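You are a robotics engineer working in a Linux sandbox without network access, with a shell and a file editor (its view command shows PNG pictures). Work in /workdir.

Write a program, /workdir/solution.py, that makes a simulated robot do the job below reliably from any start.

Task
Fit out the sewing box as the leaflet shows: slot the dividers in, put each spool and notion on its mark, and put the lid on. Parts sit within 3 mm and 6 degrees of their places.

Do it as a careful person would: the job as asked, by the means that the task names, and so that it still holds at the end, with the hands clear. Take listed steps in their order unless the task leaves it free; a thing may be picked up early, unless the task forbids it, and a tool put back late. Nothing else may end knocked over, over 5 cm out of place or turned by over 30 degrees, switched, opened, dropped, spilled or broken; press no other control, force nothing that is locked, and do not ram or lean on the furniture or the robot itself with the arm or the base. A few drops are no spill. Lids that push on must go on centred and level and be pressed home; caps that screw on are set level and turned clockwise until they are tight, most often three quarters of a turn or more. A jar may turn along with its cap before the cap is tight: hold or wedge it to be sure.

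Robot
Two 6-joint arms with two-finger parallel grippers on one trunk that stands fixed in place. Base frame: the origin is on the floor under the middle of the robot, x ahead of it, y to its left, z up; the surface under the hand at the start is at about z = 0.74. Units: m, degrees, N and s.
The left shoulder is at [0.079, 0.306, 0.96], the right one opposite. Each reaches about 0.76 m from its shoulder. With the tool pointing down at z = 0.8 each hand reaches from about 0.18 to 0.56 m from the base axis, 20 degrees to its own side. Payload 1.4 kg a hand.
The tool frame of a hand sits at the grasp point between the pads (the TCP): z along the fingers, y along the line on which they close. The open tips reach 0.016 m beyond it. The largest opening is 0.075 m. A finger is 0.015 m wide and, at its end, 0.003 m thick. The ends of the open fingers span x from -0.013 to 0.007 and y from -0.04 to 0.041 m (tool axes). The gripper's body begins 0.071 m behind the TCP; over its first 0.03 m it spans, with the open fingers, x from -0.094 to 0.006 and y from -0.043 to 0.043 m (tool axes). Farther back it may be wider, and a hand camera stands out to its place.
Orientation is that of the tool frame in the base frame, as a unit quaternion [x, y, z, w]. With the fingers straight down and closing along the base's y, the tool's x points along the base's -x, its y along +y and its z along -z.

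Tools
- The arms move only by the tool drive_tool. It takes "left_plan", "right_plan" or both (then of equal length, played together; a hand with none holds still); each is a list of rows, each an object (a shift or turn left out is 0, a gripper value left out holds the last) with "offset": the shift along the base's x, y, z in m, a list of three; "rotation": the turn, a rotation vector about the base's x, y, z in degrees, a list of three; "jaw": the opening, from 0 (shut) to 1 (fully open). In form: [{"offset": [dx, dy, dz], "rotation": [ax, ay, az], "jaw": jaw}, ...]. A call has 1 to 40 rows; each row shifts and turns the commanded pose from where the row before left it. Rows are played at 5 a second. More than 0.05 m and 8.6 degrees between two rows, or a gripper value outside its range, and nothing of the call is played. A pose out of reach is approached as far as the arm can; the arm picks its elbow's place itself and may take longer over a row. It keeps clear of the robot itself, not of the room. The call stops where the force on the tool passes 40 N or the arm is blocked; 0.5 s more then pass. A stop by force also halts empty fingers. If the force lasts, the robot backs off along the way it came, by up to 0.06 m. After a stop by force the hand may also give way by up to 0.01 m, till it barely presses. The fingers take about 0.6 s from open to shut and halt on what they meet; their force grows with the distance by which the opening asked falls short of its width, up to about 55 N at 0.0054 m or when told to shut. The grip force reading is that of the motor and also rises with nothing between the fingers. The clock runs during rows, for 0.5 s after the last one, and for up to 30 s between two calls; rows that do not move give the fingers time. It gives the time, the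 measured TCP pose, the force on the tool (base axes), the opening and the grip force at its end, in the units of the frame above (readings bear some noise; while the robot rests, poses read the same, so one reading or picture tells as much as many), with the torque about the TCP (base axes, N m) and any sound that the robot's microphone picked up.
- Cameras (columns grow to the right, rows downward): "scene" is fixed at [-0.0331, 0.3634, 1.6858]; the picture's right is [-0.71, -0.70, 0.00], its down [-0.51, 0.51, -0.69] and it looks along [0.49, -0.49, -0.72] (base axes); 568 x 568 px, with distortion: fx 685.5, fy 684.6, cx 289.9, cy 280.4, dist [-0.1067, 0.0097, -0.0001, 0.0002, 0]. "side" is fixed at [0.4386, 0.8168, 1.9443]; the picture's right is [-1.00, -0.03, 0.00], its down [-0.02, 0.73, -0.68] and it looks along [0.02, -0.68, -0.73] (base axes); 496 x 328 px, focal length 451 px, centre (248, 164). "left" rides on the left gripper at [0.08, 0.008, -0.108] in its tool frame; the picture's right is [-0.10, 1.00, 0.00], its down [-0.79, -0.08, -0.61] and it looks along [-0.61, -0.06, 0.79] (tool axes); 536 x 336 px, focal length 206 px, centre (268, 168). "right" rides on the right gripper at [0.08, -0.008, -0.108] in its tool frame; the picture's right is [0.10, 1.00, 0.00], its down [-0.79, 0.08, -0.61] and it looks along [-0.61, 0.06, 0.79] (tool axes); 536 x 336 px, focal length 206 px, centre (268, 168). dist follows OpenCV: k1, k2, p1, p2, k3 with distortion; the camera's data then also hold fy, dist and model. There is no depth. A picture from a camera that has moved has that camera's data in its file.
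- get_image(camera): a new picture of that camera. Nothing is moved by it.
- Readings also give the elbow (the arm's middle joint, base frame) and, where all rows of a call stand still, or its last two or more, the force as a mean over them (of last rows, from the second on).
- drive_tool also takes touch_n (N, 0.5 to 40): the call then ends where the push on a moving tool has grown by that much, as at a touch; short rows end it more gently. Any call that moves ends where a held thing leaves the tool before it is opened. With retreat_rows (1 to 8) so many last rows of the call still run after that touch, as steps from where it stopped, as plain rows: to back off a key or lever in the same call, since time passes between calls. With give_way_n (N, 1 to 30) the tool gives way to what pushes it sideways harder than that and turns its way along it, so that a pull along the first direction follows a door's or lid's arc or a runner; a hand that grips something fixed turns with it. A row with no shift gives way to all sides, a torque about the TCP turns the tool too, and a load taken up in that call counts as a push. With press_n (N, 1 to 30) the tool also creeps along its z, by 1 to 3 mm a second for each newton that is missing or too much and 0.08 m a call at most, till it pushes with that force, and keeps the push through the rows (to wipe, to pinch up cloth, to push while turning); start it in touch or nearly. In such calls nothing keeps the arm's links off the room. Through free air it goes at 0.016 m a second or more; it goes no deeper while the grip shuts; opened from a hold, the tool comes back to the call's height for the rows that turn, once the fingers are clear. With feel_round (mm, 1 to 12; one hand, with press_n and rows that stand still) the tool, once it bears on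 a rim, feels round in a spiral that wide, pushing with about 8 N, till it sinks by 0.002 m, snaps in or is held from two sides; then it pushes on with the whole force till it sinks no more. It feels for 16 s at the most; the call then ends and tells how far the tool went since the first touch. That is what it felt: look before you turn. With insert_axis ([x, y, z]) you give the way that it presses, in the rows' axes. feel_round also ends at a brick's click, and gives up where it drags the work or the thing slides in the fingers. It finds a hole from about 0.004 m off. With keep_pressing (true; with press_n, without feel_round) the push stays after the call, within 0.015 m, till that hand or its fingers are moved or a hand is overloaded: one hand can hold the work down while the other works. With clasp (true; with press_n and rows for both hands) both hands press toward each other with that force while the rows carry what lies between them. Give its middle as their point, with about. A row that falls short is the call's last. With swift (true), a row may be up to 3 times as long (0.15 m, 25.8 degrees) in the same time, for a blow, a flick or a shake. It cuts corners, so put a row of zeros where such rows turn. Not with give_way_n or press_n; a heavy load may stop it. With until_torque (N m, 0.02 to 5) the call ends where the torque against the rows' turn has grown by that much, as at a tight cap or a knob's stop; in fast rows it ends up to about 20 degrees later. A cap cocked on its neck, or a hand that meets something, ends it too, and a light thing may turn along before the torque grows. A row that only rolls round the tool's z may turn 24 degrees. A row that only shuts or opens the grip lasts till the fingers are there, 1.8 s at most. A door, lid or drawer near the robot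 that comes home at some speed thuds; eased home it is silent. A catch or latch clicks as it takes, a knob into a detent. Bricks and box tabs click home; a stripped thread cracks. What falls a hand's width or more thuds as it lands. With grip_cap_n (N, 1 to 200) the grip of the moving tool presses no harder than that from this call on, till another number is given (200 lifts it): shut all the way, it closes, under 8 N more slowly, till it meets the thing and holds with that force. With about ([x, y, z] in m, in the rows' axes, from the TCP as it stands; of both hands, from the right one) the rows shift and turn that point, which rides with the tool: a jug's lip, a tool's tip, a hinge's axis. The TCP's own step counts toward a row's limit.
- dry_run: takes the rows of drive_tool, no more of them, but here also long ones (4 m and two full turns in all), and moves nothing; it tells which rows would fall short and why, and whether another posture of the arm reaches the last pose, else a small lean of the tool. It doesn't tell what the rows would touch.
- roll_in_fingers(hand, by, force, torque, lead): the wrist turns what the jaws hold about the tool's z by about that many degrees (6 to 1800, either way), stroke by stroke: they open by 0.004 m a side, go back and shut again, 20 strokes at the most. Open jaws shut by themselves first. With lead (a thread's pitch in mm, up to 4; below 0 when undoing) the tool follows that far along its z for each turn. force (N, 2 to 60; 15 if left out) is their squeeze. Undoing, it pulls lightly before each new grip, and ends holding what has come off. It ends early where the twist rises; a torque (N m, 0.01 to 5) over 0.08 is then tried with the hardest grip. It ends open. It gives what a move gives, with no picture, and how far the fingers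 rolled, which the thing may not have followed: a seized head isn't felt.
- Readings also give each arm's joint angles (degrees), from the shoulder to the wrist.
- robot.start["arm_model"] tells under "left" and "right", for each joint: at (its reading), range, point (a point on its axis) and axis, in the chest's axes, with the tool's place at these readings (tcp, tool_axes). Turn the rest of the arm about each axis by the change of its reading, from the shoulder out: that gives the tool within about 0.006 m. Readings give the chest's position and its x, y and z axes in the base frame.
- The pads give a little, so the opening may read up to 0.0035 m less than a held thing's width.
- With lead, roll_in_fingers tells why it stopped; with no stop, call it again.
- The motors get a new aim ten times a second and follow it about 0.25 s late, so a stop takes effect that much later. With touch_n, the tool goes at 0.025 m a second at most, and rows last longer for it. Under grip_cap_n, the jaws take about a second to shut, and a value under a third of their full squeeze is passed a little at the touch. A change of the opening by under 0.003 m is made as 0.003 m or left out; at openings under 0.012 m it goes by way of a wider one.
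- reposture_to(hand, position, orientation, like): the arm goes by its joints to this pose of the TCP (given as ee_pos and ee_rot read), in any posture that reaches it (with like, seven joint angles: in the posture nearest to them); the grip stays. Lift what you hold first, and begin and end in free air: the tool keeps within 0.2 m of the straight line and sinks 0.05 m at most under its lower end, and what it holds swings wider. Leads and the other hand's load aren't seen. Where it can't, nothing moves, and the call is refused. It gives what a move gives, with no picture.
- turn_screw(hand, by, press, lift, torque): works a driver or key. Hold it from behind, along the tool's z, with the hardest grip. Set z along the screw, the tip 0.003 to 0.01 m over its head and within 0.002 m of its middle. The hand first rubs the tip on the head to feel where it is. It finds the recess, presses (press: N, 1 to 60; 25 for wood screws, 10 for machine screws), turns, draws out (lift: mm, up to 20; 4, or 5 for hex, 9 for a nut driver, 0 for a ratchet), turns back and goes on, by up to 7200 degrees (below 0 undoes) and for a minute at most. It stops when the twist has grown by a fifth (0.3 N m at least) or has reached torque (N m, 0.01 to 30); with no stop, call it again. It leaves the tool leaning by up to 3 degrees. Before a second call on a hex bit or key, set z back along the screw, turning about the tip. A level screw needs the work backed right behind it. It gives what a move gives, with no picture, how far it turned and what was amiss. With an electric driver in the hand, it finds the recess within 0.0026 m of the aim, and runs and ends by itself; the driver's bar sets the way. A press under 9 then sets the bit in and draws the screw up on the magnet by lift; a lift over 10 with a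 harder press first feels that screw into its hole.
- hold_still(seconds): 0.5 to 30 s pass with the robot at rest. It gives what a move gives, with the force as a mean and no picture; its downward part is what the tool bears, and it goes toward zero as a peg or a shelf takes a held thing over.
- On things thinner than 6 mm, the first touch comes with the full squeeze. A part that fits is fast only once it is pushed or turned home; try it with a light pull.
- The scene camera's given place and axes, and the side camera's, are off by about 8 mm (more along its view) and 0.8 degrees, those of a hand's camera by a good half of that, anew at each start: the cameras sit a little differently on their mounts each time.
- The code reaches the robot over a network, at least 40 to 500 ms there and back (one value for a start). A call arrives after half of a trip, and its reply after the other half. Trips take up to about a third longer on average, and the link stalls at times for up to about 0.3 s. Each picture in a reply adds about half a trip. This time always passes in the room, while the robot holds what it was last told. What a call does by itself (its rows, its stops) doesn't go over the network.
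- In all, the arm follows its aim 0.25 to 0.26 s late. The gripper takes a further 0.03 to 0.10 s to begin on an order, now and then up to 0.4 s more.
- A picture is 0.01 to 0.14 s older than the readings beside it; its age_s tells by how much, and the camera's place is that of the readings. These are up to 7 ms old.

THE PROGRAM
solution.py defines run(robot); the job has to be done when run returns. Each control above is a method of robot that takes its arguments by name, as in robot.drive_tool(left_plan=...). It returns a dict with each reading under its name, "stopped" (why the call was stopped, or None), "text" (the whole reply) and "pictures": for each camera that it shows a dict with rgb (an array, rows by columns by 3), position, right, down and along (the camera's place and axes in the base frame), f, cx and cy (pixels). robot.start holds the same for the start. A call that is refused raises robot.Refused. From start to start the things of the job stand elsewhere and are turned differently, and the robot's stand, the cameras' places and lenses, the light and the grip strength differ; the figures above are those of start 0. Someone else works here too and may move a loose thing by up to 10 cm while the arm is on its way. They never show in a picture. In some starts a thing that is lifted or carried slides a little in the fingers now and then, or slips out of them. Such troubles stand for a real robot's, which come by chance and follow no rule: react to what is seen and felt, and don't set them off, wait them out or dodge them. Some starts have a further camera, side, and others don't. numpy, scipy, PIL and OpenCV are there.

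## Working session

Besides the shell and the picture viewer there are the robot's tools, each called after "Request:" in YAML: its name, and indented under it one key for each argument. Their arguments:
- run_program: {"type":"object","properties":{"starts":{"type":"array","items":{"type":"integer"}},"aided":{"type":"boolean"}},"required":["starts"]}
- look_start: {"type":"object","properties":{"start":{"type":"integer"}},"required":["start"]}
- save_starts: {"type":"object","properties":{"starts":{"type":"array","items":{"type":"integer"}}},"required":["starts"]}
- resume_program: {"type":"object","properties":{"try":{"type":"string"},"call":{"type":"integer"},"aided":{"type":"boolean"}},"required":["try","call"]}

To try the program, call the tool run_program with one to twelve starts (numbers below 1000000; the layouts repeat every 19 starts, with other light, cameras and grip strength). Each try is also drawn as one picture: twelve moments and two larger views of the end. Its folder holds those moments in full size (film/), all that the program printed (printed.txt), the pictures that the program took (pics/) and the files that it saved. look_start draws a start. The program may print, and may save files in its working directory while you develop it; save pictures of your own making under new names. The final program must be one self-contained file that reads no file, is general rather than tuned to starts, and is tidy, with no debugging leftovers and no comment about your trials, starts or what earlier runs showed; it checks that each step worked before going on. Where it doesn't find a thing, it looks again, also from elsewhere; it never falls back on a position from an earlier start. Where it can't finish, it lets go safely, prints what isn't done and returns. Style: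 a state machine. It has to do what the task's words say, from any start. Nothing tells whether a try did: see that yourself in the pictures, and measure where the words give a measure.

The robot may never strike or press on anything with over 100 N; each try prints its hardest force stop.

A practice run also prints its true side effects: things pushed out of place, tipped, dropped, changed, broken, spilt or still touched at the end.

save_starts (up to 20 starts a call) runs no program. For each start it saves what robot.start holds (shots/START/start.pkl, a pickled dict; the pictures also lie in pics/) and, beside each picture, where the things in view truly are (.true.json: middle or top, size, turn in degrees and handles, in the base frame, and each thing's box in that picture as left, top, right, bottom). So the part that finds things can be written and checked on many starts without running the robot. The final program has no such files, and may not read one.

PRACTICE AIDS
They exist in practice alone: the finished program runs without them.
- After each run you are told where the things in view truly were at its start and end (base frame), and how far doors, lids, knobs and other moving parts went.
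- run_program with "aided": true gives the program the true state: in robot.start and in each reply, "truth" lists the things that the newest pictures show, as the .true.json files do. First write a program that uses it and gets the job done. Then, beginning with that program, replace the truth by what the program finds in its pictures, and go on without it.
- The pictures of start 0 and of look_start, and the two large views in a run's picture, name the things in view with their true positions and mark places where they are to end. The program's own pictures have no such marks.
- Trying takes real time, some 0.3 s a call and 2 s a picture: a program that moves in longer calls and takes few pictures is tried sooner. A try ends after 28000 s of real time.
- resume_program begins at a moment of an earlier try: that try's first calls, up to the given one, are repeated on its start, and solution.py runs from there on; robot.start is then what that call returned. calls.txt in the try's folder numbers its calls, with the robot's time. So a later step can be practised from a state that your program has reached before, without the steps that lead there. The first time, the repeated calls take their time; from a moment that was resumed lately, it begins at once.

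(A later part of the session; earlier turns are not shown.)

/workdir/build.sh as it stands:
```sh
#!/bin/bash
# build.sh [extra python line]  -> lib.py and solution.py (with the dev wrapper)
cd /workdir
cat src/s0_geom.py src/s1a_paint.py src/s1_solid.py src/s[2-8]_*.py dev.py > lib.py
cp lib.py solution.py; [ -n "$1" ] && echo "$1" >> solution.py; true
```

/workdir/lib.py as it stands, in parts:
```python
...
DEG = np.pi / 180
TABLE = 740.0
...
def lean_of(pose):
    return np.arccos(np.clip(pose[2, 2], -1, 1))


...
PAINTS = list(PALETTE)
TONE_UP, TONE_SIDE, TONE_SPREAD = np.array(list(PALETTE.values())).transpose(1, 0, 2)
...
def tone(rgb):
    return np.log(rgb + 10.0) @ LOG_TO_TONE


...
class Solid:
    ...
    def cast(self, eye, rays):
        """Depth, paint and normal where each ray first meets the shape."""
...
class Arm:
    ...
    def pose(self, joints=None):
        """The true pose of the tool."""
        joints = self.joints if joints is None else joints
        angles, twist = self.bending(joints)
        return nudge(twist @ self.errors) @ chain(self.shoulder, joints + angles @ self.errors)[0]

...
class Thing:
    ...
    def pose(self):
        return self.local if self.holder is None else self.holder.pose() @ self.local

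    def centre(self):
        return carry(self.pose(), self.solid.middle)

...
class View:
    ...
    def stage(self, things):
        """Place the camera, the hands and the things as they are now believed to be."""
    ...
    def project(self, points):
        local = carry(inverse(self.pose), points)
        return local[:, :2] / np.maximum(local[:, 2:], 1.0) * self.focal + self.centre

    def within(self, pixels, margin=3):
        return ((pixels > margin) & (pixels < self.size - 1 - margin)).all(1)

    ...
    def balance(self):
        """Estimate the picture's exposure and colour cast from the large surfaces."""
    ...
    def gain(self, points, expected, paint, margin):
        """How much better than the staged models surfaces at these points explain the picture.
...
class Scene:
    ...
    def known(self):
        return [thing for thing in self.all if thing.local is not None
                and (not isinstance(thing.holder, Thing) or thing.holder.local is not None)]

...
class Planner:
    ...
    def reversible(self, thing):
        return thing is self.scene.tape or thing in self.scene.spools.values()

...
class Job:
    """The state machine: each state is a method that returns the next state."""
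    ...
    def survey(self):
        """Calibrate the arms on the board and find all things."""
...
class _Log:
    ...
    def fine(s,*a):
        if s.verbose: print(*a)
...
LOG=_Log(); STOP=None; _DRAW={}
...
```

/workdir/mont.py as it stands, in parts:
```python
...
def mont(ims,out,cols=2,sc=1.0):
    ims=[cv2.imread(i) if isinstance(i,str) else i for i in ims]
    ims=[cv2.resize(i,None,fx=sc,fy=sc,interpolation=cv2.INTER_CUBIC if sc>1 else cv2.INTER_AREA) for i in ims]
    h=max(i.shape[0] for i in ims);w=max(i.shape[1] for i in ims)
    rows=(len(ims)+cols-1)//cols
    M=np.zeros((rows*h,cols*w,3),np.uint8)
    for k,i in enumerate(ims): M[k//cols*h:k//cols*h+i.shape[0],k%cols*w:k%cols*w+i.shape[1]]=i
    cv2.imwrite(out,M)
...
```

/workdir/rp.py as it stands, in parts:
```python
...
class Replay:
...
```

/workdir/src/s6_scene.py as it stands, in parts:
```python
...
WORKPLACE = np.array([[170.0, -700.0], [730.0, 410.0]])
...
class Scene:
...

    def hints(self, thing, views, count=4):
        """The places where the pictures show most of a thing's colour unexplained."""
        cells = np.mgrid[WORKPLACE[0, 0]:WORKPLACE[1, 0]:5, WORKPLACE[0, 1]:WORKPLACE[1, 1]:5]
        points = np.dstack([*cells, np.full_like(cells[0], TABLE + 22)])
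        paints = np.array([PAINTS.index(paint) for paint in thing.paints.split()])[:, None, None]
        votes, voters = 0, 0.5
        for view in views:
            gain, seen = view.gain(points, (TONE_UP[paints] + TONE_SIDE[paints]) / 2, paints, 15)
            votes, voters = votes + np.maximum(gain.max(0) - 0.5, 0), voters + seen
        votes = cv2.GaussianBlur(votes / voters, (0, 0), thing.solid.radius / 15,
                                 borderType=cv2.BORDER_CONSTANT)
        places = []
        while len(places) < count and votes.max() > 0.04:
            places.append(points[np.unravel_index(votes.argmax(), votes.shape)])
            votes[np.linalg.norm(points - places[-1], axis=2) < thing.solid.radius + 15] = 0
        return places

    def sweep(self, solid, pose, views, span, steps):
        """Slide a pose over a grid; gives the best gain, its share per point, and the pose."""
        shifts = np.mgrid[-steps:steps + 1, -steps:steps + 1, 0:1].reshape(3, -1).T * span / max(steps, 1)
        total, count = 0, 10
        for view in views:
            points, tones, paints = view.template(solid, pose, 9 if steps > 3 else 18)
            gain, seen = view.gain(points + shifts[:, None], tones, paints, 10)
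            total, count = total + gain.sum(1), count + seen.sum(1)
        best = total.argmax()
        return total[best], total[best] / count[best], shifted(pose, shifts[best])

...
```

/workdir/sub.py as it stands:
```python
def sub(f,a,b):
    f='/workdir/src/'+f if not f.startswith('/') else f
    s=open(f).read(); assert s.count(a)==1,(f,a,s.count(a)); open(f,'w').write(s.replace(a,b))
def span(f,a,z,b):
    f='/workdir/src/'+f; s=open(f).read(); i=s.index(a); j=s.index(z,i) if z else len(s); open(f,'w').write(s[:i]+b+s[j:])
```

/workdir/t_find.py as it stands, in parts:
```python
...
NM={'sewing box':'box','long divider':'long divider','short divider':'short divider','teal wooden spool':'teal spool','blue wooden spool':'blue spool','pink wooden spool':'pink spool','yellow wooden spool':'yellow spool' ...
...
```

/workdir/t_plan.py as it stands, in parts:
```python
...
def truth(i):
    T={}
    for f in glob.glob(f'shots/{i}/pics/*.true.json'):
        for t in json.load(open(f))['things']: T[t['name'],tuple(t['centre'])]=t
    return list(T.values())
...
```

Request:
run_program:
  starts: [204]
  aided: true

```text
start 204: the program ran to its end; ended at 272 s after 114 calls; force stops 0; side effects: none; picture: runs/028_start204/film.png
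truly, at the start (base frame, m): sewing box middle [0.591, -0.108, 0.766], turned -90.0 degrees; long divider middle [0.59, 0.08, 0.766], turned 0.0 degrees; short divider middle [0.59, 0.122, 0.766], turned 0.0 degrees; short divider middle [0.59, 0.164, 0.766], turned 0.0 degrees; teal wooden spool middle [0.35, -0.178, 0.762], turned 131.0 degrees; blue wooden spool middle [0.468, 0.174, 0.77], turned 151.0 degrees; pink wooden spool middle [0.263, 0.085, 0.762], turned -100.0 degrees; yellow wooden spool middle [0.404, 0.006, 0.77], turned 163.0 degrees; brass thimble middle [0.348, -0.095, 0.752], turned 113.0 degrees; needle case middle [0.488, -0.004, 0.771], turned -173.0 degrees; red pincushion middle [0.381, 0.122, 0.766], turned 102.0 degrees; rolled measuring tape middle [0.291, -0.171, 0.749], turned 87.0 degrees; safety pin tin middle [0.438, -0.225, 0.769], turned -24.0 degrees; sewing box lid middle [0.504, -0.455, 0.776], turned -171.0 degrees; green project board middle [0.551, -0.108, 0.744], turned -90.0 degrees; divider holder middle [0.59, 0.122, 0.754], turned -90.0 degrees
truly, at the end (base frame, m): sewing box middle [0.591, -0.108, 0.766], turned -90.0 degrees; long divider middle [0.59, 0.08, 0.766], turned 0.0 degrees; short divider middle [0.59, 0.122, 0.766], turned 0.0 degrees; short divider middle [0.59, 0.164, 0.766], turned 0.0 degrees; teal wooden spool middle [0.35, -0.178, 0.762], turned 131.0 degrees; blue wooden spool middle [0.468, 0.174, 0.77], turned 151.0 degrees; pink wooden spool middle [0.263, 0.085, 0.762], turned -100.0 degrees; yellow wooden spool middle [0.404, 0.006, 0.77], turned 163.0 degrees; brass thimble middle [0.348, -0.095, 0.752], turned 113.0 degrees; needle case middle [0.488, -0.004, 0.771], turned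 -173.0 degrees; red pincushion middle [0.381, 0.122, 0.766], turned 102.0 degrees; rolled measuring tape middle [0.291, -0.171, 0.749], turned 87.0 degrees; safety pin tin middle [0.438, -0.225, 0.769], turned -24.0 degrees; sewing box lid middle [0.504, -0.455, 0.776], turned -171.0 degrees; divider holder middle [0.59, 0.122, 0.754], turned -90.0 degrees; green project board middle [0.551, -0.108, 0.744], turned -90.0 degrees
```

```bash
cd /workdir && cut -c1-900 runs/028_start204/log.txt | grep -v "spool\|tape\| tin\|cushion\|  box\|  lid\|  rack" | head -80; grep "^\[(" runs/028_start204/log.txt | cut -c1-1200
```

```text
[0 t=0] SURVEY 
    thimble [350.  -95.8 751.7] -6 0 [  91.8    1.  1261.9    0.9]
[18 t=29] CHOOSE 
[18 t=29] SEARCH 
   !! None ['left hand out of reach, approached as far as the arm can: row 20 (row 20: joint 4 at its end (1 is at the shoulder); short by 0.008 m and 1.0 degrees)']
[50 t=124] CHOOSE 
[50 t=124] SEARCH 
   !! None ['left hand out of reach, approached as far as the arm can: row 20 (row 20: joint 4 at its end (1 is at the shoulder); short by 0.008 m and 1.0 degrees)']
[82 t=197] CHOOSE 
[82 t=197] SEARCH 
    needle case [524.  -23.5 760.8] 138 94 [61.3  0.4 11.9  0. ]
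   !! None ['left hand out of reach, approached as far as the arm can: row 22 (row 22: joint 4 at its end (1 is at the shoulder); short by 0.006 m and 1.0 degrees)']
[114 t=271] CHOOSE 
   plan box spot inf None
[('board', (array([ 553.8, -109.4,  744.1]), 0)), ('box', (array([ 593.5, -108.7,  766.5]), 0)), ('lid', (array([ 505.5, -456.6,  776.4]), 0)), ('rack', (array([593.4, 122.1, 754.3]), 0)), ('long divider', (array([593.7,  79.9, 765.7]), 0)), ('first short divider', (array([593.3, 122. , 765.4]), 0)), ('second short divider', (array([593.7, 164.1, 765.5]), 0)), ('pincushion', (array([383.4, 122.6, 764.8]), 19)), ('pin tin', (array([ 440.5, -226.3,  769.6]), 1)), ('measuring tape', (array([ 292.7, -171.7,  749.2]), 0)), ('yellow spool', (array([407.2,   5.2, 770.1]), 1)), ('pink spool', (array([264.4,  85.1, 761.4]), 1)), ('blue spool', (array([471.2, 174. , 770.1]), 1)), ('teal spool', (array([ 352.1, -179. ,  762.4]), 0)), ('needle case', False), ('thimble', (array([350.4, -95.4, 751.3]), 0))]
[('board', (array([ 553.8, -108.6,  744.1]), 0)), ('box', (array([ 593.5, -108.1,  766.5]), 0)), ('lid', (array([ 506.6, -456.1,  776.1]), 0)), ('rack', (array([592.7, 122.4, 754.4]), 0)), ('long divider', (array([593.1,  80.3, 765.9]), 0)), ('first short divider', (array([592.6, 122.3, 765.6]), 0)), ('second short divider', (array([592.6, 164.2, 765.7]), 0)), ('pincushion', (array([383. , 122.4, 764.8]), 19)), ('pin tin', (array([ 441. , -226. ,  769.3]), 1)), ('measuring tape', (array([ 293.2, -171.6,  748.7]), 0)), ('yellow spool', (array([407. ,   5.2, 770. ]), 1)), ('pink spool', (array([264.2,  84.9, 761.3]), 1)), ('blue spool', (array([470.4, 173.9, 770.1]), 1)), ('teal spool', (array([ 352.5, -178.9,  762. ]), 0)), ('needle case', False), ('thimble', (array([350.6,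 -95.3, 751. ]), 0))]
[('board', (array([ 553.7, -108.5,  744.2]), 0)), ('box', (array([ 593.5, -108.2,  766.5]), 0)), ('lid', (array([ 506.5, -456. ,  775.9]), 0)), ('rack', (array([592.8, 122.3, 754.5]), 0)), ('long divider', (array([593.1,  80.1, 766. ]), 0)), ('first short divider', (array([592.7, 122.2, 765.7]), 0)), ('second short divider', (array([592.6, 164.1, 765.8]), 1)), ('pincushion', (array([383.2, 122.4, 764.8]), 18)), ('pin tin', (array([ 441. , -225.9,  769.2]), 1)), ('measuring tape', (array([ 293.2, -171.5,  748.6]), 0)), ('yellow spool', (array([407.1,   5.2, 770. ]), 1)), ('pink spool', (array([264.4,  85. , 761.2]), 1)), ('blue spool', (array([470.5, 173.8, 770.2]), 1)), ('teal spool', (array([ 352.5, -178.8,  761.8]), 0)), ('needle case', False), ('thimble', (array([350.7, -95.2, 750.9]), 1))]
[('board', (array([ 553.8, -108.5,  744.2]), 0)), ('box', (array([ 593.6, -108.2,  766.5]), 0)), ('lid', (array([ 506.7, -456.1,  775.9]), 0)), ('rack', (array([592.8, 122.2, 754.5]), 0)), ('long divider', (array([593.1,  80. , 766. ]), 0)), ('first short divider', (array([592.7, 122.1, 765.7]), 0)), ('second short divider', (array([592.6, 164. , 765.9]), 0)), ('pincushion', (array([383.2, 122.2, 764.8]), 18)), ('pin tin', (array([ 441.1, -226. ,  769.1]), 1)), ('measuring tape', (array([ 293.4, -171.6,  748.5]), 0)), ('yellow spool', (array([407.1,   5.1, 770. ]), 1)), ('pink spool', (array([264.5,  84.8, 761.2]), 1)), ('blue spool', (array([470.5, 173.6, 770.3]), 1)), ('teal spool', (array([ 352.6, -178.9,  761.7]), 0)), ('needle case', False), ('thimble', (array([350.8, -95.3, 750.8]), 1))]
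```

```bash
cd /workdir && export OMP_NUM_THREADS=1 OPENBLAS_NUM_THREADS=1 && ./build.sh && cat t_find.py; cat > t_n.py <<'EOF'
from ds import *
import sys
run=sys.argv[1]; R=rp.Replay(run); S.LOG.rec=S._Rec; job=Job(R); V=[]
sc=job.scene
o=sc.find_all
def fa(views): V.extend(views); return o(views)
sc.find_all=fa
job.survey()
th=sc.needles; th.local=None
p=np.array([490.5,-4,771.]); ims=[]
for v in V:
    v.stage(sc.known()); v.balance()
    u=v.project(p[None])[0]
    if not v.within(u[None],12)[0]: continue
    pts=p+np.array([(0,0,z) for z in(-18,-9,-4,3,14,22)])
    px=v.project(pts).round().astype(int); t=tone(cv2.blur(v.rgb,(3,3))[px[:,1],px[:,0]])-v.cast
    k=PAINTS.index('purple'); g,seen=v.gain(pts,(TONE_UP[k]+TONE_SIDE[k])/2,k,15)
    print(v.arm.name,'cast',v.cast.round(2),'gain',g.round(1),seen.all(),'tones',t[[1,4,5]].round(2).tolist())
    x,y=u.astype(int); c=np.pad(v.rgb,((30,30),(30,30),(0,0)))[y:y+60,x:x+60,::-1].astype(np.uint8); ims.append(cv2.resize(c,None,fx=4,fy=4,interpolation=cv2.INTER_NEAREST))
mont(ims,'v/a.png',5)
EOF
python t_n.py 028_start204 | tail -14
```

```text
from ds import *
import sys
NM={'sewing box':'box','long divider':'long divider','short divider':'short divider','teal wooden spool':'teal spool','blue wooden spool':'blue spool','pink wooden spool':'pink spool','yellow wooden spool':'yellow spool','brass thimble':'thimble','needle case':'needle case','red pincushion':'pincushion','rolled measuring tape':'measuring tape','safety pin tin':'pin tin','sewing box lid':'lid'}
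def compare(sc,truth,q):
    out=[]
    for th in sc.all:
        ts=[t for t in truth if th.name.endswith(NM.get(t['name'],'?'))]
        if th.local is None: out.append(f'MISSING {th.name}'); continue
        if not ts: continue
        t=min(ts,key=lambda t:np.linalg.norm(1000*np.array(t['centre'])-th.centre())); e=th.centre()-1000*np.array(t['centre']); dl=lean_of(th.pose())/DEG-t['tilt']
        if th in sc.spools.values() and t['tilt']>100: dl=lean_of(th.pose())/DEG-(180-t['tilt'])
        dy=wrap(yaw_of(th.pose())-t['yaw']*DEG)/DEG if th is sc.box else wrap(2*(yaw_of(th.pose())-t['yaw']*DEG))/2/DEG if th not in sc.small else 0
        if np.linalg.norm(e)>4.5 or abs(dl)>4 or abs(dy)>1.5 or q[th][1]<.5: out.append(f'{th.name} {e.round(0)} lean{dl:+.0f}({t["tilt"]}) yaw{dy:+.1f} q{q[th][1]:.2f}')
    return out
if __name__=='__main__':
  S.DEBUG='-v' in sys.argv
  for run in [r for r in sys.argv[1:] if r[0]!='-']:
    t=time.time(); belief,rig,V=views_of(run,12); sc=Scene(rig,belief); b=sc.find_board(V); q=sc.find_all(V)
    print(run,'%.2f %.0fs'%(b,time.time()-t),compare(sc,[x for v in V for x in v.truth],q),flush=True)
  mont([draw(v,1) for v in V],'v/a.png',3)
left cast [-0.09 -0.01  0.  ] gain [0.4 0.  0.  1.2 4.7 4.1] True tones [[4.39, -0.05, -0.0], [4.35, 0.21, 0.52], [4.64, 0.23, 0.54]]
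right cast [-0.1   0.01  0.03] gain [ 0.   0.  -0.8 -0.9  3.9  4.1] True tones [[3.84, -0.05, 0.12], [3.93, 0.17, 0.46], [4.69, 0.2, 0.47]]
left cast [-0.16 -0.01  0.  ] gain [2.  0.  0.  3.  4.4 3.6] True tones [[4.72, -0.05, -0.06], [4.55, 0.21, 0.5], [4.64, 0.25, 0.56]]
right cast [-0.03  0.01  0.03] gain [0.  0.  0.  0.  3.5 3.5] True tones [[3.81, -0.05, 0.07], [3.87, 0.15, 0.49], [4.63, 0.17, 0.42]]
left cast [ 0.03 -0.01  0.01] gain [0.9 0.  0.  2.7 4.3 4. ] True tones [[4.47, -0.04, -0.07], [4.12, 0.24, 0.55], [4.53, 0.26, 0.56]]
left cast [-0.03 -0.01  0.  ] gain [1.5 1.9 0.  0.  4.  4. ] True tones [[4.11, 0.0, 0.12], [4.13, 0.25, 0.56], [4.54, 0.24, 0.54]]
right cast [-0.04  0.02  0.03] gain [ 0.2 -0.1 -0.1  3.1  4.6  3.7] True tones [[4.39, -0.08, -0.07], [4.18, 0.21, 0.5], [4.7, 0.23, 0.53]]
left cast [ 0.04 -0.01  0.  ] gain [0.4 0.3 0.  0.  4.4 4.7] True tones [[4.0, 0.01, 0.13], [4.16, 0.22, 0.53], [4.44, 0.2, 0.48]]
left cast [-0.06 -0.01  0.01] gain [0.8 0.1 0.1 0.2 3.9 4.4] True tones [[4.08, -0.02, 0.08], [4.08, 0.25, 0.56], [4.47, 0.25, 0.53]]
right cast [0.01 0.01 0.03] gain [0.  0.  0.  0.3 3.9 3.9] True tones [[4.27, -0.06, -0.08], [4.28, 0.24, 0.52], [4.65, 0.22, 0.52]]
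```

View /workdir/v/a.png

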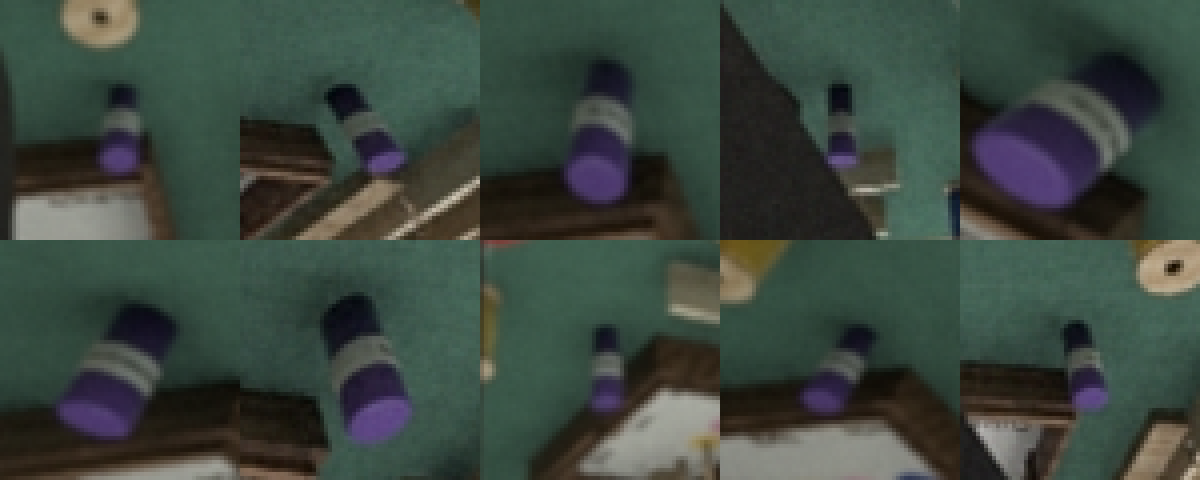

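```bash
cd /workdir && export OMP_NUM_THREADS=1 OPENBLAS_NUM_THREADS=1 && python - <<'EOF'
from sub import *
span('s6_scene.py',"    def hints(self, thing, views, count=4):","    def sweep(",'''    def hints(self, thing, views, count=4):
        """The places where the pictures show most of a thing's colour unexplained, at any height."""
        cells = np.mgrid[WORKPLACE[0, 0]:WORKPLACE[1, 0]:5, WORKPLACE[0, 1]:WORKPLACE[1, 1]:5]
        paints = np.array([PAINTS.index(paint) for paint in thing.paints.split()])[:, None, None]
        layers = []
        for height in (46, 34, 10, 22) if thing in self.small else (22,):
            points = np.dstack([*cells, np.full_like(cells[0], TABLE + height)])
            votes, voters = 0, 0.5
            for view in views:
                gain, seen = view.gain(points, (TONE_UP[paints] + TONE_SIDE[paints]) / 2, paints, 15)
                votes, voters = votes + np.maximum(gain.max(0) - 0.5, 0), voters + seen
            layers.append(cv2.GaussianBlur(votes / voters, (0, 0), thing.solid.radius / 15,
                                           borderType=cv2.BORDER_CONSTANT))
        votes, places = np.max(layers, 0), []
        while len(places) < count and votes.max() > 0.015:
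            places.append(points[np.unravel_index(votes.argmax(), votes.shape)])
            LOG.fine('   hint', thing.name, places[-1][:2], '%.3f' % votes.max())  # DEV
            votes[np.linalg.norm(points - places[-1], axis=2) < thing.solid.radius + 15] = 0
        return places

''')
EOF
./build.sh; cat > t_margin.py <<'EOF'
from ds import *
import sys,json,glob,re,os
from t_plan import truth
from t_find import NM
def go(run):
    R=rp.Replay(run); S.LOG.rec=S._Rec; job=Job(R); sc=job.scene; rec=[]
    S.LOG.fine=lambda *a: rec.append(a)
    t0=time.time(); job.survey(); T=truth(int(run.split('start')[1])%19); out=[]
    off=sc.board.local[:2,3]-1000*np.array([t['centre'][:2] for t in T if t['name'].startswith('green')][0])
    for th in [sc.box,sc.lid,sc.rack,*sc.small]:
        ts=[t for t in T if th.name.endswith(NM.get(t['name'],'?'))]
        if th is sc.rack: ts=[dict(centre=np.array([t for t in T if t['name']=='long divider'][0]['centre'])+(0,.042,-.012),tilt=0)]
        if not ts: continue
        c=1000*np.array(ts[0]['centre'])+np.r_[off,0]; rad=th.solid.radius+8
        h=[(np.linalg.norm(a[2]-c[:2]),float(a[3]),k) for k,a in enumerate(a for a in rec if a[0]=='   hint' and a[1]==th.name)]
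        good=[x for x in h if x[0]<rad]
        tr=[(np.linalg.norm(a[2]-c),a[5],float(a[4])) for a in rec if a[0]=='   ' and a[1]==th.name]
        acc=lambda q:q[1]+.3*min(q[3],1) if q[3]>0 and q[0]>8 else 0
        ok=lambda d,l: d<5 and (abs(l-ts[0]['tilt'])<25 or job.planner.reversible(th) and abs(180-l-ts[0]['tilt'])<25)
        g=max([(q[2]*q[1]**2,acc(q)) for d,q,l in tr if ok(d,l)],default=(0,0)); b=max([q[2]*q[1]**2 for d,q,l in tr if not ok(d,l) and acc(q)>.75],default=0)
        msg=''
        if th.local is None: msg+=' MISSING'
        else:
            e=np.linalg.norm(th.centre()-c)
            if not ok(e,lean_of(th.pose())/DEG): msg+=' WRONG(%.0f,%.0f)'%(e,lean_of(th.pose())/DEG)
        if not good or good[0][1]<.1 or good[0][2]>1: msg+=' hint%s'%(good and np.round(good[0],2).tolist())
        if g[1]<.85: msg+=' acc%.2f'%g[1]
        if b>.7*g[0]: msg+=' rival%.2f'%(b/max(g[0],1))
        if msg: out.append(th.name+msg)
    print(run,'%.0fs'%(time.time()-t0),'; '.join(out),flush=True)
for r in sys.argv[1:]:
    try: go(r)
    except rp.Done as e: print(r,e)
EOF
L=$(ls -d runs/01[5-9]* runs/028* | sed 's/runs.//'); echo $L | wc -w; (echo $L | tr ' ' '\n' | timeout 560 xargs -P2 -n4 python t_margin.py 2>&1 | cut -c1-260)
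```

```text
25
015_start0 35s rack acc0.00 rival3442.64
016_start16 40s rack acc0.00 rival3478.64
015_start1 35s rack acc0.00 rival3145.89
016_start17 35s rack acc0.00 rival3409.13; pincushion rival1.07
015_start2 36s rack acc0.00 rival3420.00
Traceback (most recent call last):
  File "/workdir/t_margin.py", line 32, in <module>
    try: go(r)
         ~~^^^
  File "/workdir/t_margin.py", line 9, in go
    off=sc.board.local[:2,3]-1000*np.array([t['centre'][:2] for t in T if t['name'].startswith('green')][0])
                                           ~~~~~~~~~~~~~~~~~~~~~~~~~~~~~~~~~~~~~~~~~~~~~~~~~~~~~~~~~~~~~^^^
IndexError: list index out of range
015_start5 35s rack acc0.00 rival3558.15
017_start12 33s rack acc0.00 rival2877.99
017_start13 33s rack acc0.00 rival3285.46; yellow spool rival1.60
017_start18 36s lid acc0.00 rival3680.35; rack acc0.00 rival2682.23
017_start9 32s rack acc0.00 rival3127.38
017_start14 34s rack acc0.00 rival3692.94
017_start15 32s rack acc0.00 rival3440.21
018_start10 32s rack acc0.00 rival3749.31
018_start32 31s rack acc0.00 rival3499.37
018_start11 32s rack acc0.00 rival3595.01
018_start34 32s rack acc0.00 rival3362.84
019_start44 31s rack acc0.00 rival3159.61
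018_start6 30s rack acc0.00 rival3160.57
019_start46 32s rack acc0.00 rival2909.56
019_start57 33s rack acc0.00 rival2965.99
018_start8 36s rack acc0.00 rival2928.56
Traceback (most recent call last):
  File "/workdir/t_margin.py", line 32, in <module>
    try: go(r)
         ~~^^^
  File "/workdir/t_margin.py", line 9, in go
    off=sc.board.local[:2,3]-1000*np.array([t['centre'][:2] for t in T if t['name'].startswith('green')][0])
                                           ~~~~~~~~~~~~~~~~~~~~~~~~~~~~~~~~~~~~~~~~~~~~~~~~~~~~~~~~~~~~~^^^
IndexError: list index out of range
028_start204 33s rack acc0.00 rival3544.55
```

```bash
cd /workdir && export OMP_NUM_THREADS=1 OPENBLAS_NUM_THREADS=1 && python - <<'EOF'
from sub import *
f='/workdir/t_margin.py'
sub(f,"    off=sc.board.local[:2,3]-1000*np.array([t['centre'][:2] for t in T if t['name'].startswith('green')][0])","""    T=[t for n,k,r in R.log for t in r.get('truth') or []][::-1]+T
    off=sc.dividers[0].centre()[:2]-1000*np.array([t['centre'][:2] for t in T if t['name']=='long divider'][0])""")
sub(f,"+(0,.042,-.012)","+(0,.042,-.002)")
sub(f,"            e=np.linalg.norm(th.centre()-c)","            e=np.linalg.norm((th.centre()-c)*(1,1,th is not sc.rack))")
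sub(f,"        if msg: out","        if msg and '-v' in sys.argv: print(th.name,c,ts[0]['tilt'],*[a[2:] for a in rec if a[1]==th.name],sep='\\n')\n        if msg: out")
sub(f,"for r in sys.argv[1:]:","for r in [r for r in sys.argv[1:] if r[0]!='-']:")
EOF
(python t_margin.py -v 016_start17 017_start18 > /tmp/a.txt 2>&1 & python t_margin.py -v 017_start13 019_start60 > /tmp/b.txt 2>&1; wait); cat /tmp/a.txt /tmp/b.txt | sed 's/array//g' | cut -c1-130
./build.sh "def STOP(job,st): return st is State.CHOOSE"
```

```text
pincushion
[512.68 239.71 765.  ]
14
(([510., 240.]), '2.748')
(([545., 275.]), '1.039')
(([555., 220.]), '0.446')
(([535., 325.]), '0.355')
(([508.35, 241.16, 768.74]), '-6', '17', ([ 321.07,    0.88, 5785.51,    3.04]))
(([512.49, 245.2 , 771.34]), '-142', '74', ([ 286.66,    0.45, 3537.08,    1.86]))
(([517.13, 251.35, 766.35]), '-121', '83', ([ 266.66,    0.42, 3153.94,    1.63]))
(([515.16, 246.48, 770.17]), '-154', '76', ([ 269.24,    0.45, 3262.37,    1.7 ]))
(([511.17, 242.53, 767.13]), '1', '13', ([ 312.86,    0.87, 5565.81,    2.88]))
016_start17 30s pincushion rival1.07
017_start18 33s 
017_start13 31s 
019_start60 31s 
```

```bash
cd /workdir && ./build.sh && tail -2 solution.py | cut -c1-80 && cat brief.py
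```

```text
    except Exception: LOG(_tb.format_exc()); print(_tb.format_exc()[-400:])
    finally: _pickle.dump(_DRAW,open('draw.pkl','wb')); _pickle.dump(rec.log,ope
import sys,re
# one line per move; clean moves are only counted
for run in sys.argv[1:]:
    print('==',run); cur=''; clean=0
    short=dict(APPROACH='A',GRASP='G',CARRY='C',SET_DOWN='S',LINE_UP='u',INSERT='I',EASE_IN='E',LOWER='L',RELEASE='R',CHECK='k',PRESS='P',DROPPED='DROP',SEARCH='SEARCH',REVIEW='REVIEW',FINISH='FINISH',SURVEY='V')
    rows=[]
    for l in open(f'runs/{run}/log.txt'):
        m=re.match(r'\[(\d+) t=(\d+)\] (\w+) ?(.*)',l)
        if m:
            if m[3]=='CHOOSE':
                rows.append(cur); cur=f'{m[1]:>4} '
            elif m[3]=='APPROACH': cur+=m[4]+': A'
            else: cur+=short.get(m[3],'('+m[3]+')')
        elif l.startswith('   !!'):
            if 'stops so far' not in l[:25] and 'touch' not in l: cur+=('!' if '!!' in cur else ' !!'+l[5:150].strip()+' ')
        elif l.startswith('     follow'): cur+='f'
        elif l.startswith('     relocate'): cur+='<'+l[14:].strip()+'>'
        elif l.startswith('   misfit'): cur+=' '+re.sub(r' +',' ',l[l.index('['):l.index('deg')].strip()) if 'REVIEW' not in cur else ''
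        elif l.startswith('   pressed'): cur+=re.sub(r' +',' ',l[10:60].strip())
        elif 'Error' in l: cur+=l.strip()
    rows.append(cur); name=lambda r:r[5:].split(':')[0]; out=[]
    for k,r in enumerate(rows):
        m=re.fullmatch(r' *\d+ [a-z ]+: AGf?C(SRk|uIE?Lf?Rk( \[[^\]]*\] [\d.]+)?)',r)
        if m and (m[1]=='SRk' or k+1==len(rows) or name(rows[k+1])!=name(r)): out.append(name(r).replace('short ','')[:5].strip()+('~' if m[1]=='SRk' else '')+'E'*('IE' in r))
        else: out.append('\n'+r.strip()+'\n')
    print(re.sub(r'\n\s*\n','\n',' '.join(out)).strip())
```

Request:
run_program:
  starts: [201,204,206,207,208,209]

```text
start 201: the program ran to its end; ended at 1097 s after 512 calls; force stops 0; side effects: none; picture: runs/029_start201/film.png
truly, at the start (base frame, m): sewing box middle [0.628, -0.217, 0.766], turned -95.0 degrees; long divider middle [0.588, 0.06, 0.766], turned 0.0 degrees; short divider middle [0.588, 0.102, 0.766], turned 0.0 degrees; short divider middle [0.588, 0.144, 0.766], turned 0.0 degrees; teal wooden spool middle [0.489, -0.033, 0.77], turned -117.0 degrees; blue wooden spool middle [0.342, -0.044, 0.762], turned -54.0 degrees; pink wooden spool middle [0.465, 0.301, 0.762], turned 97.0 degrees; yellow wooden spool middle [0.329, -0.12, 0.762], turned 38.0 degrees; brass thimble middle [0.432, 0.131, 0.76], turned -132.0 degrees; needle case middle [0.343, -0.23, 0.763], turned 84.0 degrees; red pincushion middle [0.415, 0.039, 0.769], turned -171.0 degrees; rolled measuring tape middle [0.473, -0.172, 0.757], turned -123.0 degrees; safety pin tin middle [0.431, -0.336, 0.769], turned -105.0 degrees; sewing box lid middle [0.627, -0.492, 0.775], turned 15.0 degrees; green project board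 middle [0.548, -0.128, 0.744], turned -90.0 degrees; caddy middle [0.46, 0.656, 0.771], turned -90.0 degrees
truly, at the end (base frame, m): sewing box middle [0.304, 0.03, 0.758], turned 90.0 degrees; long divider middle [0.304, 0.03, 0.76], turned -90.0 degrees; short divider middle [0.304, -0.005, 0.76], turned 0.0 degrees; short divider middle [0.303, 0.066, 0.76], turned 0.0 degrees; teal wooden spool middle [0.27, -0.056, 0.768], turned -60.0 degrees; blue wooden spool middle [0.27, -0.025, 0.768], turned -29.0 degrees; yellow wooden spool middle [0.269, 0.046, 0.768], turned 97.0 degrees; needle case middle [0.268, 0.117, 0.769], turned 141.0 degrees; red pincushion middle [0.336, -0.041, 0.767], turned -141.0 degrees; rolled measuring tape middle [0.336, 0.03, 0.755], turned -143.0 degrees; safety pin tin middle [0.336, 0.101, 0.767], turned -57.0 degrees; sewing box lid middle [0.304, 0.031, 0.794], turned 90.0 degrees; caddy middle [0.46, 0.656, 0.771], turned -90.0 degrees; green project board middle [0.548, -0.128, 0.744], turned -90.0 degrees
The sewing box is fitted out and closed.

start 204: the program ran to its end; ended at 1374 s after 655 calls; force stops 0; side effects: none; picture: runs/029_start204/film.png
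truly, at the start (base frame, m): sewing box middle [0.591, -0.108, 0.766], turned -90.0 degrees; long divider middle [0.59, 0.08, 0.766], turned 0.0 degrees; short divider middle [0.59, 0.122, 0.766], turned 0.0 degrees; short divider middle [0.59, 0.164, 0.766], turned 0.0 degrees; teal wooden spool middle [0.35, -0.178, 0.762], turned 131.0 degrees; blue wooden spool middle [0.468, 0.174, 0.77], turned 151.0 degrees; pink wooden spool middle [0.263, 0.085, 0.762], turned -100.0 degrees; yellow wooden spool middle [0.404, 0.006, 0.77], turned 163.0 degrees; brass thimble middle [0.348, -0.095, 0.752], turned 113.0 degrees; needle case middle [0.488, -0.004, 0.771], turned -173.0 degrees; red pincushion middle [0.381, 0.122, 0.766], turned 102.0 degrees; rolled measuring tape middle [0.291, -0.171, 0.749], turned 87.0 degrees; safety pin tin middle [0.438, -0.225, 0.769], turned -24.0 degrees; sewing box lid middle [0.504, -0.455, 0.776], turned -171.0 degrees; green project board middle [0.551, -0.108, 0.744], turned -90.0 degrees; divider holder middle [0.59, 0.122, 0.754], turned -90.0 degrees
truly, at the end (base frame, m): sewing box middle [0.303, 0.006, 0.758], turned 90.0 degrees; long divider middle [0.303, 0.006, 0.76], turned -90.0 degrees; short divider middle [0.302, -0.03, 0.76], turned 0.0 degrees; short divider middle [0.303, 0.041, 0.76], turned 0.0 degrees; teal wooden spool middle [0.268, -0.081, 0.768], turned -169.0 degrees; blue wooden spool middle [0.268, -0.049, 0.768], turned 114.0 degrees; pink wooden spool middle [0.269, -0.01, 0.768], turned -118.0 degrees; yellow wooden spool middle [0.268, 0.023, 0.768], turned 136.0 degrees; brass thimble middle [0.27, 0.063, 0.758], turned 172.0 degrees; needle case middle [0.27, 0.093, 0.769], turned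 -127.0 degrees; red pincushion middle [0.338, -0.065, 0.767], turned -107.0 degrees; rolled measuring tape middle [0.336, 0.006, 0.755], turned 37.0 degrees; safety pin tin middle [0.336, 0.076, 0.767], turned 2.0 degrees; sewing box lid middle [0.303, 0.006, 0.794], turned -90.0 degrees; caddy middle [0.46, 0.656, 0.771], turned -90.0 degrees; green project board middle [0.551, -0.108, 0.744], turned -90.0 degrees
The sewing box is fitted out and closed.

start 206: the program ran to its end; ended at 1100 s after 539 calls; force stops 0; side effects: none; picture: runs/029_start206/film.png
truly, at the start (base frame, m): sewing box middle [0.589, -0.121, 0.766], turned -91.0 degrees; long divider middle [0.592, 0.067, 0.766], turned -1.0 degrees; short divider middle [0.593, 0.109, 0.766], turned -1.0 degrees; short divider middle [0.593, 0.151, 0.766], turned -1.0 degrees; teal wooden spool middle [0.434, 0.08, 0.77], turned 149.0 degrees; blue wooden spool middle [0.413, 0.01, 0.77], turned -77.0 degrees; pink wooden spool middle [0.453, -0.16, 0.77], turned 24.0 degrees; yellow wooden spool middle [0.33, -0.124, 0.762], turned 97.0 degrees; brass thimble middle [0.491, -0.077, 0.76], turned -160.0 degrees; needle case middle [0.371, -0.059, 0.748], turned 90.0 degrees; red pincushion middle [0.436, 0.257, 0.769], turned 75.0 degrees; rolled measuring tape middle [0.389, -0.177, 0.757], turned 28.0 degrees; safety pin tin middle [0.349, -0.363, 0.759], turned -96.0 degrees; sewing box lid middle [0.542, -0.49, 0.776], turned 98.0 degrees; caddy middle [0.46, 0.656, 0.771], turned -90.0 degrees; green project board middle [0.549, -0.121, 0.744], turned -91.0 degrees
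truly, at the end (base frame, m): sewing box middle [0.303, 0.03, 0.758], turned -90.0 degrees; long divider middle [0.303, 0.03, 0.76], turned -90.0 degrees; short divider middle [0.303, 0.066, 0.76], turned 0.0 degrees; short divider middle [0.303, -0.006, 0.76], turned 0.0 degrees; teal wooden spool middle [0.337, 0.118, 0.768], turned -176.0 degrees; blue wooden spool middle [0.337, 0.086, 0.768], turned -46.0 degrees; pink wooden spool middle [0.337, 0.046, 0.768], turned 90.0 degrees; yellow wooden spool middle [0.337, 0.014, 0.768], turned 158.0 degrees; brass thimble middle [0.337, -0.025, 0.758], turned -97.0 degrees; needle case middle [0.336, -0.058, 0.769], turned 48.0 degrees; red pincushion middle [0.269, 0.101, 0.767], turned 75.0 degrees; rolled measuring tape middle [0.27, 0.03, 0.755], turned 86.0 degrees; safety pin tin middle [0.268, -0.041, 0.767], turned -164.0 degrees; sewing box lid middle [0.303, 0.03, 0.794], turned 90.0 degrees; caddy middle [0.46, 0.656, 0.771], turned -90.0 degrees; green project board middle [0.549, -0.121, 0.744], turned -91.0 degrees
The pin tin slipped out of the fingers.
The sewing box is fitted out and closed.

start 207: the program ran to its end; ended at 1203 s after 575 calls; force stops 0; side effects: none; picture: runs/029_start207/film.png
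truly, at the start (base frame, m): sewing box middle [0.637, -0.139, 0.766], turned -172.0 degrees; long divider middle [0.638, 0.01, 0.766], turned 0.0 degrees; short divider middle [0.638, 0.052, 0.766], turned 0.0 degrees; short divider middle [0.638, 0.094, 0.766], turned 0.0 degrees; teal wooden spool middle [0.414, -0.265, 0.754], turned -91.0 degrees; blue wooden spool middle [0.446, -0.15, 0.77], turned 76.0 degrees; pink wooden spool middle [0.402, -0.014, 0.754], turned -92.0 degrees; yellow wooden spool middle [0.47, 0.147, 0.77], turned 11.0 degrees; brass thimble middle [0.382, -0.338, 0.752], turned -32.0 degrees; needle case middle [0.508, -0.292, 0.771], turned 11.0 degrees; red pincushion middle [0.509, 0.239, 0.765], turned -108.0 degrees; rolled measuring tape middle [0.343, -0.02, 0.749], turned 50.0 degrees; safety pin tin middle [0.498, -0.466, 0.769], turned -48.0 degrees; sewing box lid middle [0.643, -0.572, 0.776], turned 73.0 degrees; green project board middle [0.598, -0.178, 0.744], turned -90.0 degrees; caddy middle [0.51, 0.606, 0.771], turned -90.0 degrees
truly, at the end (base frame, m): sewing box middle [0.33, 0.0, 0.758], turned -91.0 degrees; long divider middle [0.33, 0.0, 0.76], turned -91.0 degrees; short divider middle [0.33, 0.036, 0.76], turned 0.0 degrees; short divider middle [0.329, -0.036, 0.76], turned -1.0 degrees; teal wooden spool middle [0.364, 0.088, 0.768], turned -93.0 degrees; blue wooden spool middle [0.364, 0.055, 0.768], turned 145.0 degrees; pink wooden spool middle [0.363, 0.015, 0.768], turned -61.0 degrees; yellow wooden spool middle [0.363, -0.016, 0.768], turned -49.0 degrees; brass thimble middle [0.363, -0.057, 0.758], turned 70.0 degrees; needle case middle [0.363, -0.088, 0.769], turned 89.0 degrees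; red pincushion middle [0.297, 0.071, 0.767], turned -77.0 degrees; rolled measuring tape middle [0.296, 0.0, 0.755], turned 121.0 degrees; safety pin tin middle [0.295, -0.072, 0.767], turned 21.0 degrees; sewing box lid middle [0.33, 0.001, 0.794], turned 89.0 degrees; caddy middle [0.51, 0.606, 0.771], turned -90.0 degrees; green project board middle [0.598, -0.178, 0.744], turned -90.0 degrees
The sewing box is fitted out and closed.

start 208: the program ran to its end; ended at 1514 s after 732 calls; force stops 0; side effects: none; picture: runs/029_start208/film.png
truly, at the start (base frame, m): sewing box middle [0.638, -0.078, 0.766], turned -90.0 degrees; long divider middle [0.638, 0.11, 0.766], turned 0.0 degrees; short divider middle [0.638, 0.152, 0.766], turned 0.0 degrees; short divider middle [0.638, 0.194, 0.766], turned 0.0 degrees; teal wooden spool middle [0.36, -0.08, 0.762], turned -20.0 degrees; blue wooden spool middle [0.489, 0.276, 0.77], turned 71.0 degrees; pink wooden spool middle [0.504, 0.351, 0.762], turned 96.0 degrees; yellow wooden spool middle [0.414, 0.075, 0.754], turned -89.0 degrees; brass thimble middle [0.537, 0.053, 0.76], turned -156.0 degrees; needle case middle [0.455, 0.124, 0.771], turned 132.0 degrees; red pincushion middle [0.382, 0.183, 0.761], turned -171.0 degrees; rolled measuring tape middle [0.457, -0.082, 0.757], turned -38.0 degrees; safety pin tin middle [0.37, -0.278, 0.761], turned -121.0 degrees; sewing box lid middle [0.617, -0.356, 0.776], turned -80.0 degrees; green project board middle [0.598, -0.078, 0.744], turned -90.0 degrees; divider holder middle [0.638, 0.152, 0.754], turned -90.0 degrees
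truly, at the end (base frame, m): sewing box middle [0.303, 0.006, 0.758], turned 90.0 degrees; long divider middle [0.303, 0.006, 0.76], turned -90.0 degrees; short divider middle [0.303, -0.03, 0.76], turned 0.0 degrees; short divider middle [0.303, 0.041, 0.76], turned 0.0 degrees; teal wooden spool middle [0.269, -0.083, 0.768], turned 27.0 degrees; blue wooden spool middle [0.27, -0.049, 0.768], turned -23.0 degrees; pink wooden spool middle [0.269, -0.011, 0.768], turned 1.0 degrees; yellow wooden spool middle [0.269, 0.022, 0.768], turned -68.0 degrees; brass thimble middle [0.269, 0.062, 0.758], turned 148.0 degrees; needle case middle [0.27, 0.093, 0.769], turned 95.0 degrees; red pincushion middle [0.338, -0.066, 0.767], turned -148.0 degrees; rolled measuring tape middle [0.336, 0.006, 0.755], turned -61.0 degrees; safety pin tin middle [0.337, 0.076, 0.767], turned -83.0 degrees; sewing box lid middle [0.303, 0.006, 0.794], turned 90.0 degrees
The sewing box is fitted out and closed.

start 209: the program ran to its end; ended at 1119 s after 560 calls; force stops 0; side effects: none; picture: runs/029_start209/film.png
truly, at the start (base frame, m): sewing box middle [0.622, -0.313, 0.766], turned 93.0 degrees; long divider middle [0.638, -0.04, 0.766], turned 0.0 degrees; short divider middle [0.638, 0.002, 0.766], turned 0.0 degrees; short divider middle [0.638, 0.044, 0.766], turned 0.0 degrees; teal wooden spool middle [0.452, -0.135, 0.77], turned 177.0 degrees; blue wooden spool middle [0.414, -0.019, 0.754], turned 90.0 degrees; pink wooden spool middle [0.515, 0.059, 0.77], turned -110.0 degrees; yellow wooden spool middle [0.328, -0.293, 0.762], turned 59.0 degrees; brass thimble middle [0.498, -0.097, 0.76], turned -151.0 degrees; needle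 case middle [0.408, -0.144, 0.763], turned 60.0 degrees; red pincushion middle [0.424, 0.06, 0.765], turned 82.0 degrees; rolled measuring tape middle [0.435, -0.303, 0.755], turned -90.0 degrees; safety pin tin middle [0.477, -0.492, 0.769], turned 65.0 degrees; sewing box lid middle [0.633, -0.528, 0.776], turned 0.0 degrees; caddy middle [0.51, 0.556, 0.771], turned -90.0 degrees; green project board middle [0.598, -0.228, 0.744], turned -90.0 degrees
truly, at the end (base frame, m): sewing box middle [0.304, 0.002, 0.758], turned -90.0 degrees; long divider middle [0.304, 0.002, 0.76], turned 90.0 degrees; short divider middle [0.304, 0.038, 0.76], turned 0.0 degrees; short divider middle [0.304, -0.034, 0.76], turned 0.0 degrees; teal wooden spool middle [0.338, 0.089, 0.768], turned -121.0 degrees; blue wooden spool middle [0.338, 0.057, 0.768], turned 39.0 degrees; pink wooden spool middle [0.338, 0.019, 0.768], turned -169.0 degrees; yellow wooden spool middle [0.339, -0.014, 0.768], turned 139.0 degrees; brass thimble middle [0.338, -0.053, 0.758], turned -88.0 degrees; needle case middle [0.338, -0.085, 0.769], turned 116.0 degrees; red pincushion middle [0.269, 0.073, 0.767], turned 116.0 degrees; rolled measuring tape middle [0.272, 0.002, 0.755], turned 0.0 degrees; safety pin tin middle [0.271, -0.069, 0.767], turned 179.0 degrees; sewing box lid middle [0.304, 0.003, 0.794], turned 90.0 degrees; caddy middle [0.51, 0.556, 0.771], turned -90.0 degrees; green project board middle [0.598, -0.228, 0.744], turned -90.0 degrees
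The sewing box is fitted out and closed.
```

```bash
cd /workdir; python brief.py $(ls -d runs/029* | sed 's/runs.//')
```

```text
== 029_start201
V
 blue~ measu~ box~ box~ long 
138 first short divider: AGfCS(REGRIP)GCuILRk [ 0. -0.3 -0.1] 0.3
 secon yello pink blue teal 
338 needle case: AGCuIffLRk [ 0.1 0.9 -0. ] 0.4
 thimb pin t measu pincu 
472 REVIEW
 lid 
510 FINISH
== 029_start204
V
18 pincushion: Affff<pincushion 0.73 [347.6 158.3 760.9]>
 pink~ thimb~ pin t~ box~ box~ long 
165 first short divider: AGCSffff<pincushion 0.0 [347.9 157.4 760.7]>ffff(REGRIP)GCuILRk [ 0.3 0. -0.2] 0.2
209 second short divider: AGCS(REGRIP)GCuILRk [-0.5 -0. -0.1] 0.4
 yello pink 
324 blue spool: AGCuILuILuILuILuILuILCSRk
 blue teal needl thimb pin t measu pincu 
601 REVIEW
 lid 
653 FINISH
== 029_start206
V
 needl~ box~ 
60 long divider: AfGCuIELRk [0.6 0.2 0. ] 0.3
97 first short divider: AGCS(REGRIP)GCuILRk [-0.4 0.2 -0. ] 0.3
152 second short divider: AGCS(REGRIP)GCuILRk [-0.2 -0.1 -0. ] 0.2
 yello pink blue teal needl thimb pin t~ 
389 pin tin: AGC !!stopped in row 21 (right hand): the held thing left the tool; the commanded pose is now the measured one ['stopped in row 21 (right hand): the h DROP
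 pin t measu pincu 
490 REVIEW
 lid 
536 FINISH
== 029_start207
V
 measu~ pink~ box~ long 
125 first short divider: AGCS(REGRIP)GCuILRk [ 0.2 0.3 -0.1] 0.3
 secon yello pink blue 
308 teal spool: AGCSffRkffff
331 teal spool: Affff<teal spool 0.83 [ 341.5 -354.7  762.7]>
334 teal spool: Affff<thimble 0.9 [ 361.7 -391.7  751.6]>GCuILRk [-0.4 -0.3 0. ] 0.3
 needl thimb pin t measu pincu 
524 REVIEW
 lid 
572 FINISH
== 029_start208
V
 teal~ 
39 box: Affff<box 0.9 [614.6 -95.7 766. ]>
 measu~ box~ box~ long 
147 first short divider: AGCSf(REGRIP)GCuILRk [ 0.5 0.3 -0.1] 0.3
198 second short divider: AGCSf(REGRIP)GCuILRk [ 0.5 -0.2 -0.1] 0.2
 yello~ yello~ yello pink 
343 blue spool: AGCuILuILuILuILuILuILCSRk
417 blue spool: AGCuILuILuILuILuILRk [-0.1 -0.4 -0.2] 2.4
 teal needl thimb pin t measu pincu 
685 REVIEWffff<thimble 0.57 [270.8  59.5 757.3]>ffff
 lid 
730 FINISH
== 029_start209
V
 box~ long 
78 first short divider: AGCS(REGRIP)GCuILRk [-0.6 -0.2 -0.2] 0.8
132 second short divider: AGCS(REGRIP)GCuILRk [-1.1 -0.1 -0. ] 0.3
 yello pink blue~ blue~ 
284 blue spool: AGCuIuILRk [0.2 0.3 0.1] 0.9
 teal needl thimb pin t measu pincu 
513 REVIEW
 lid 
558 FINISH
```

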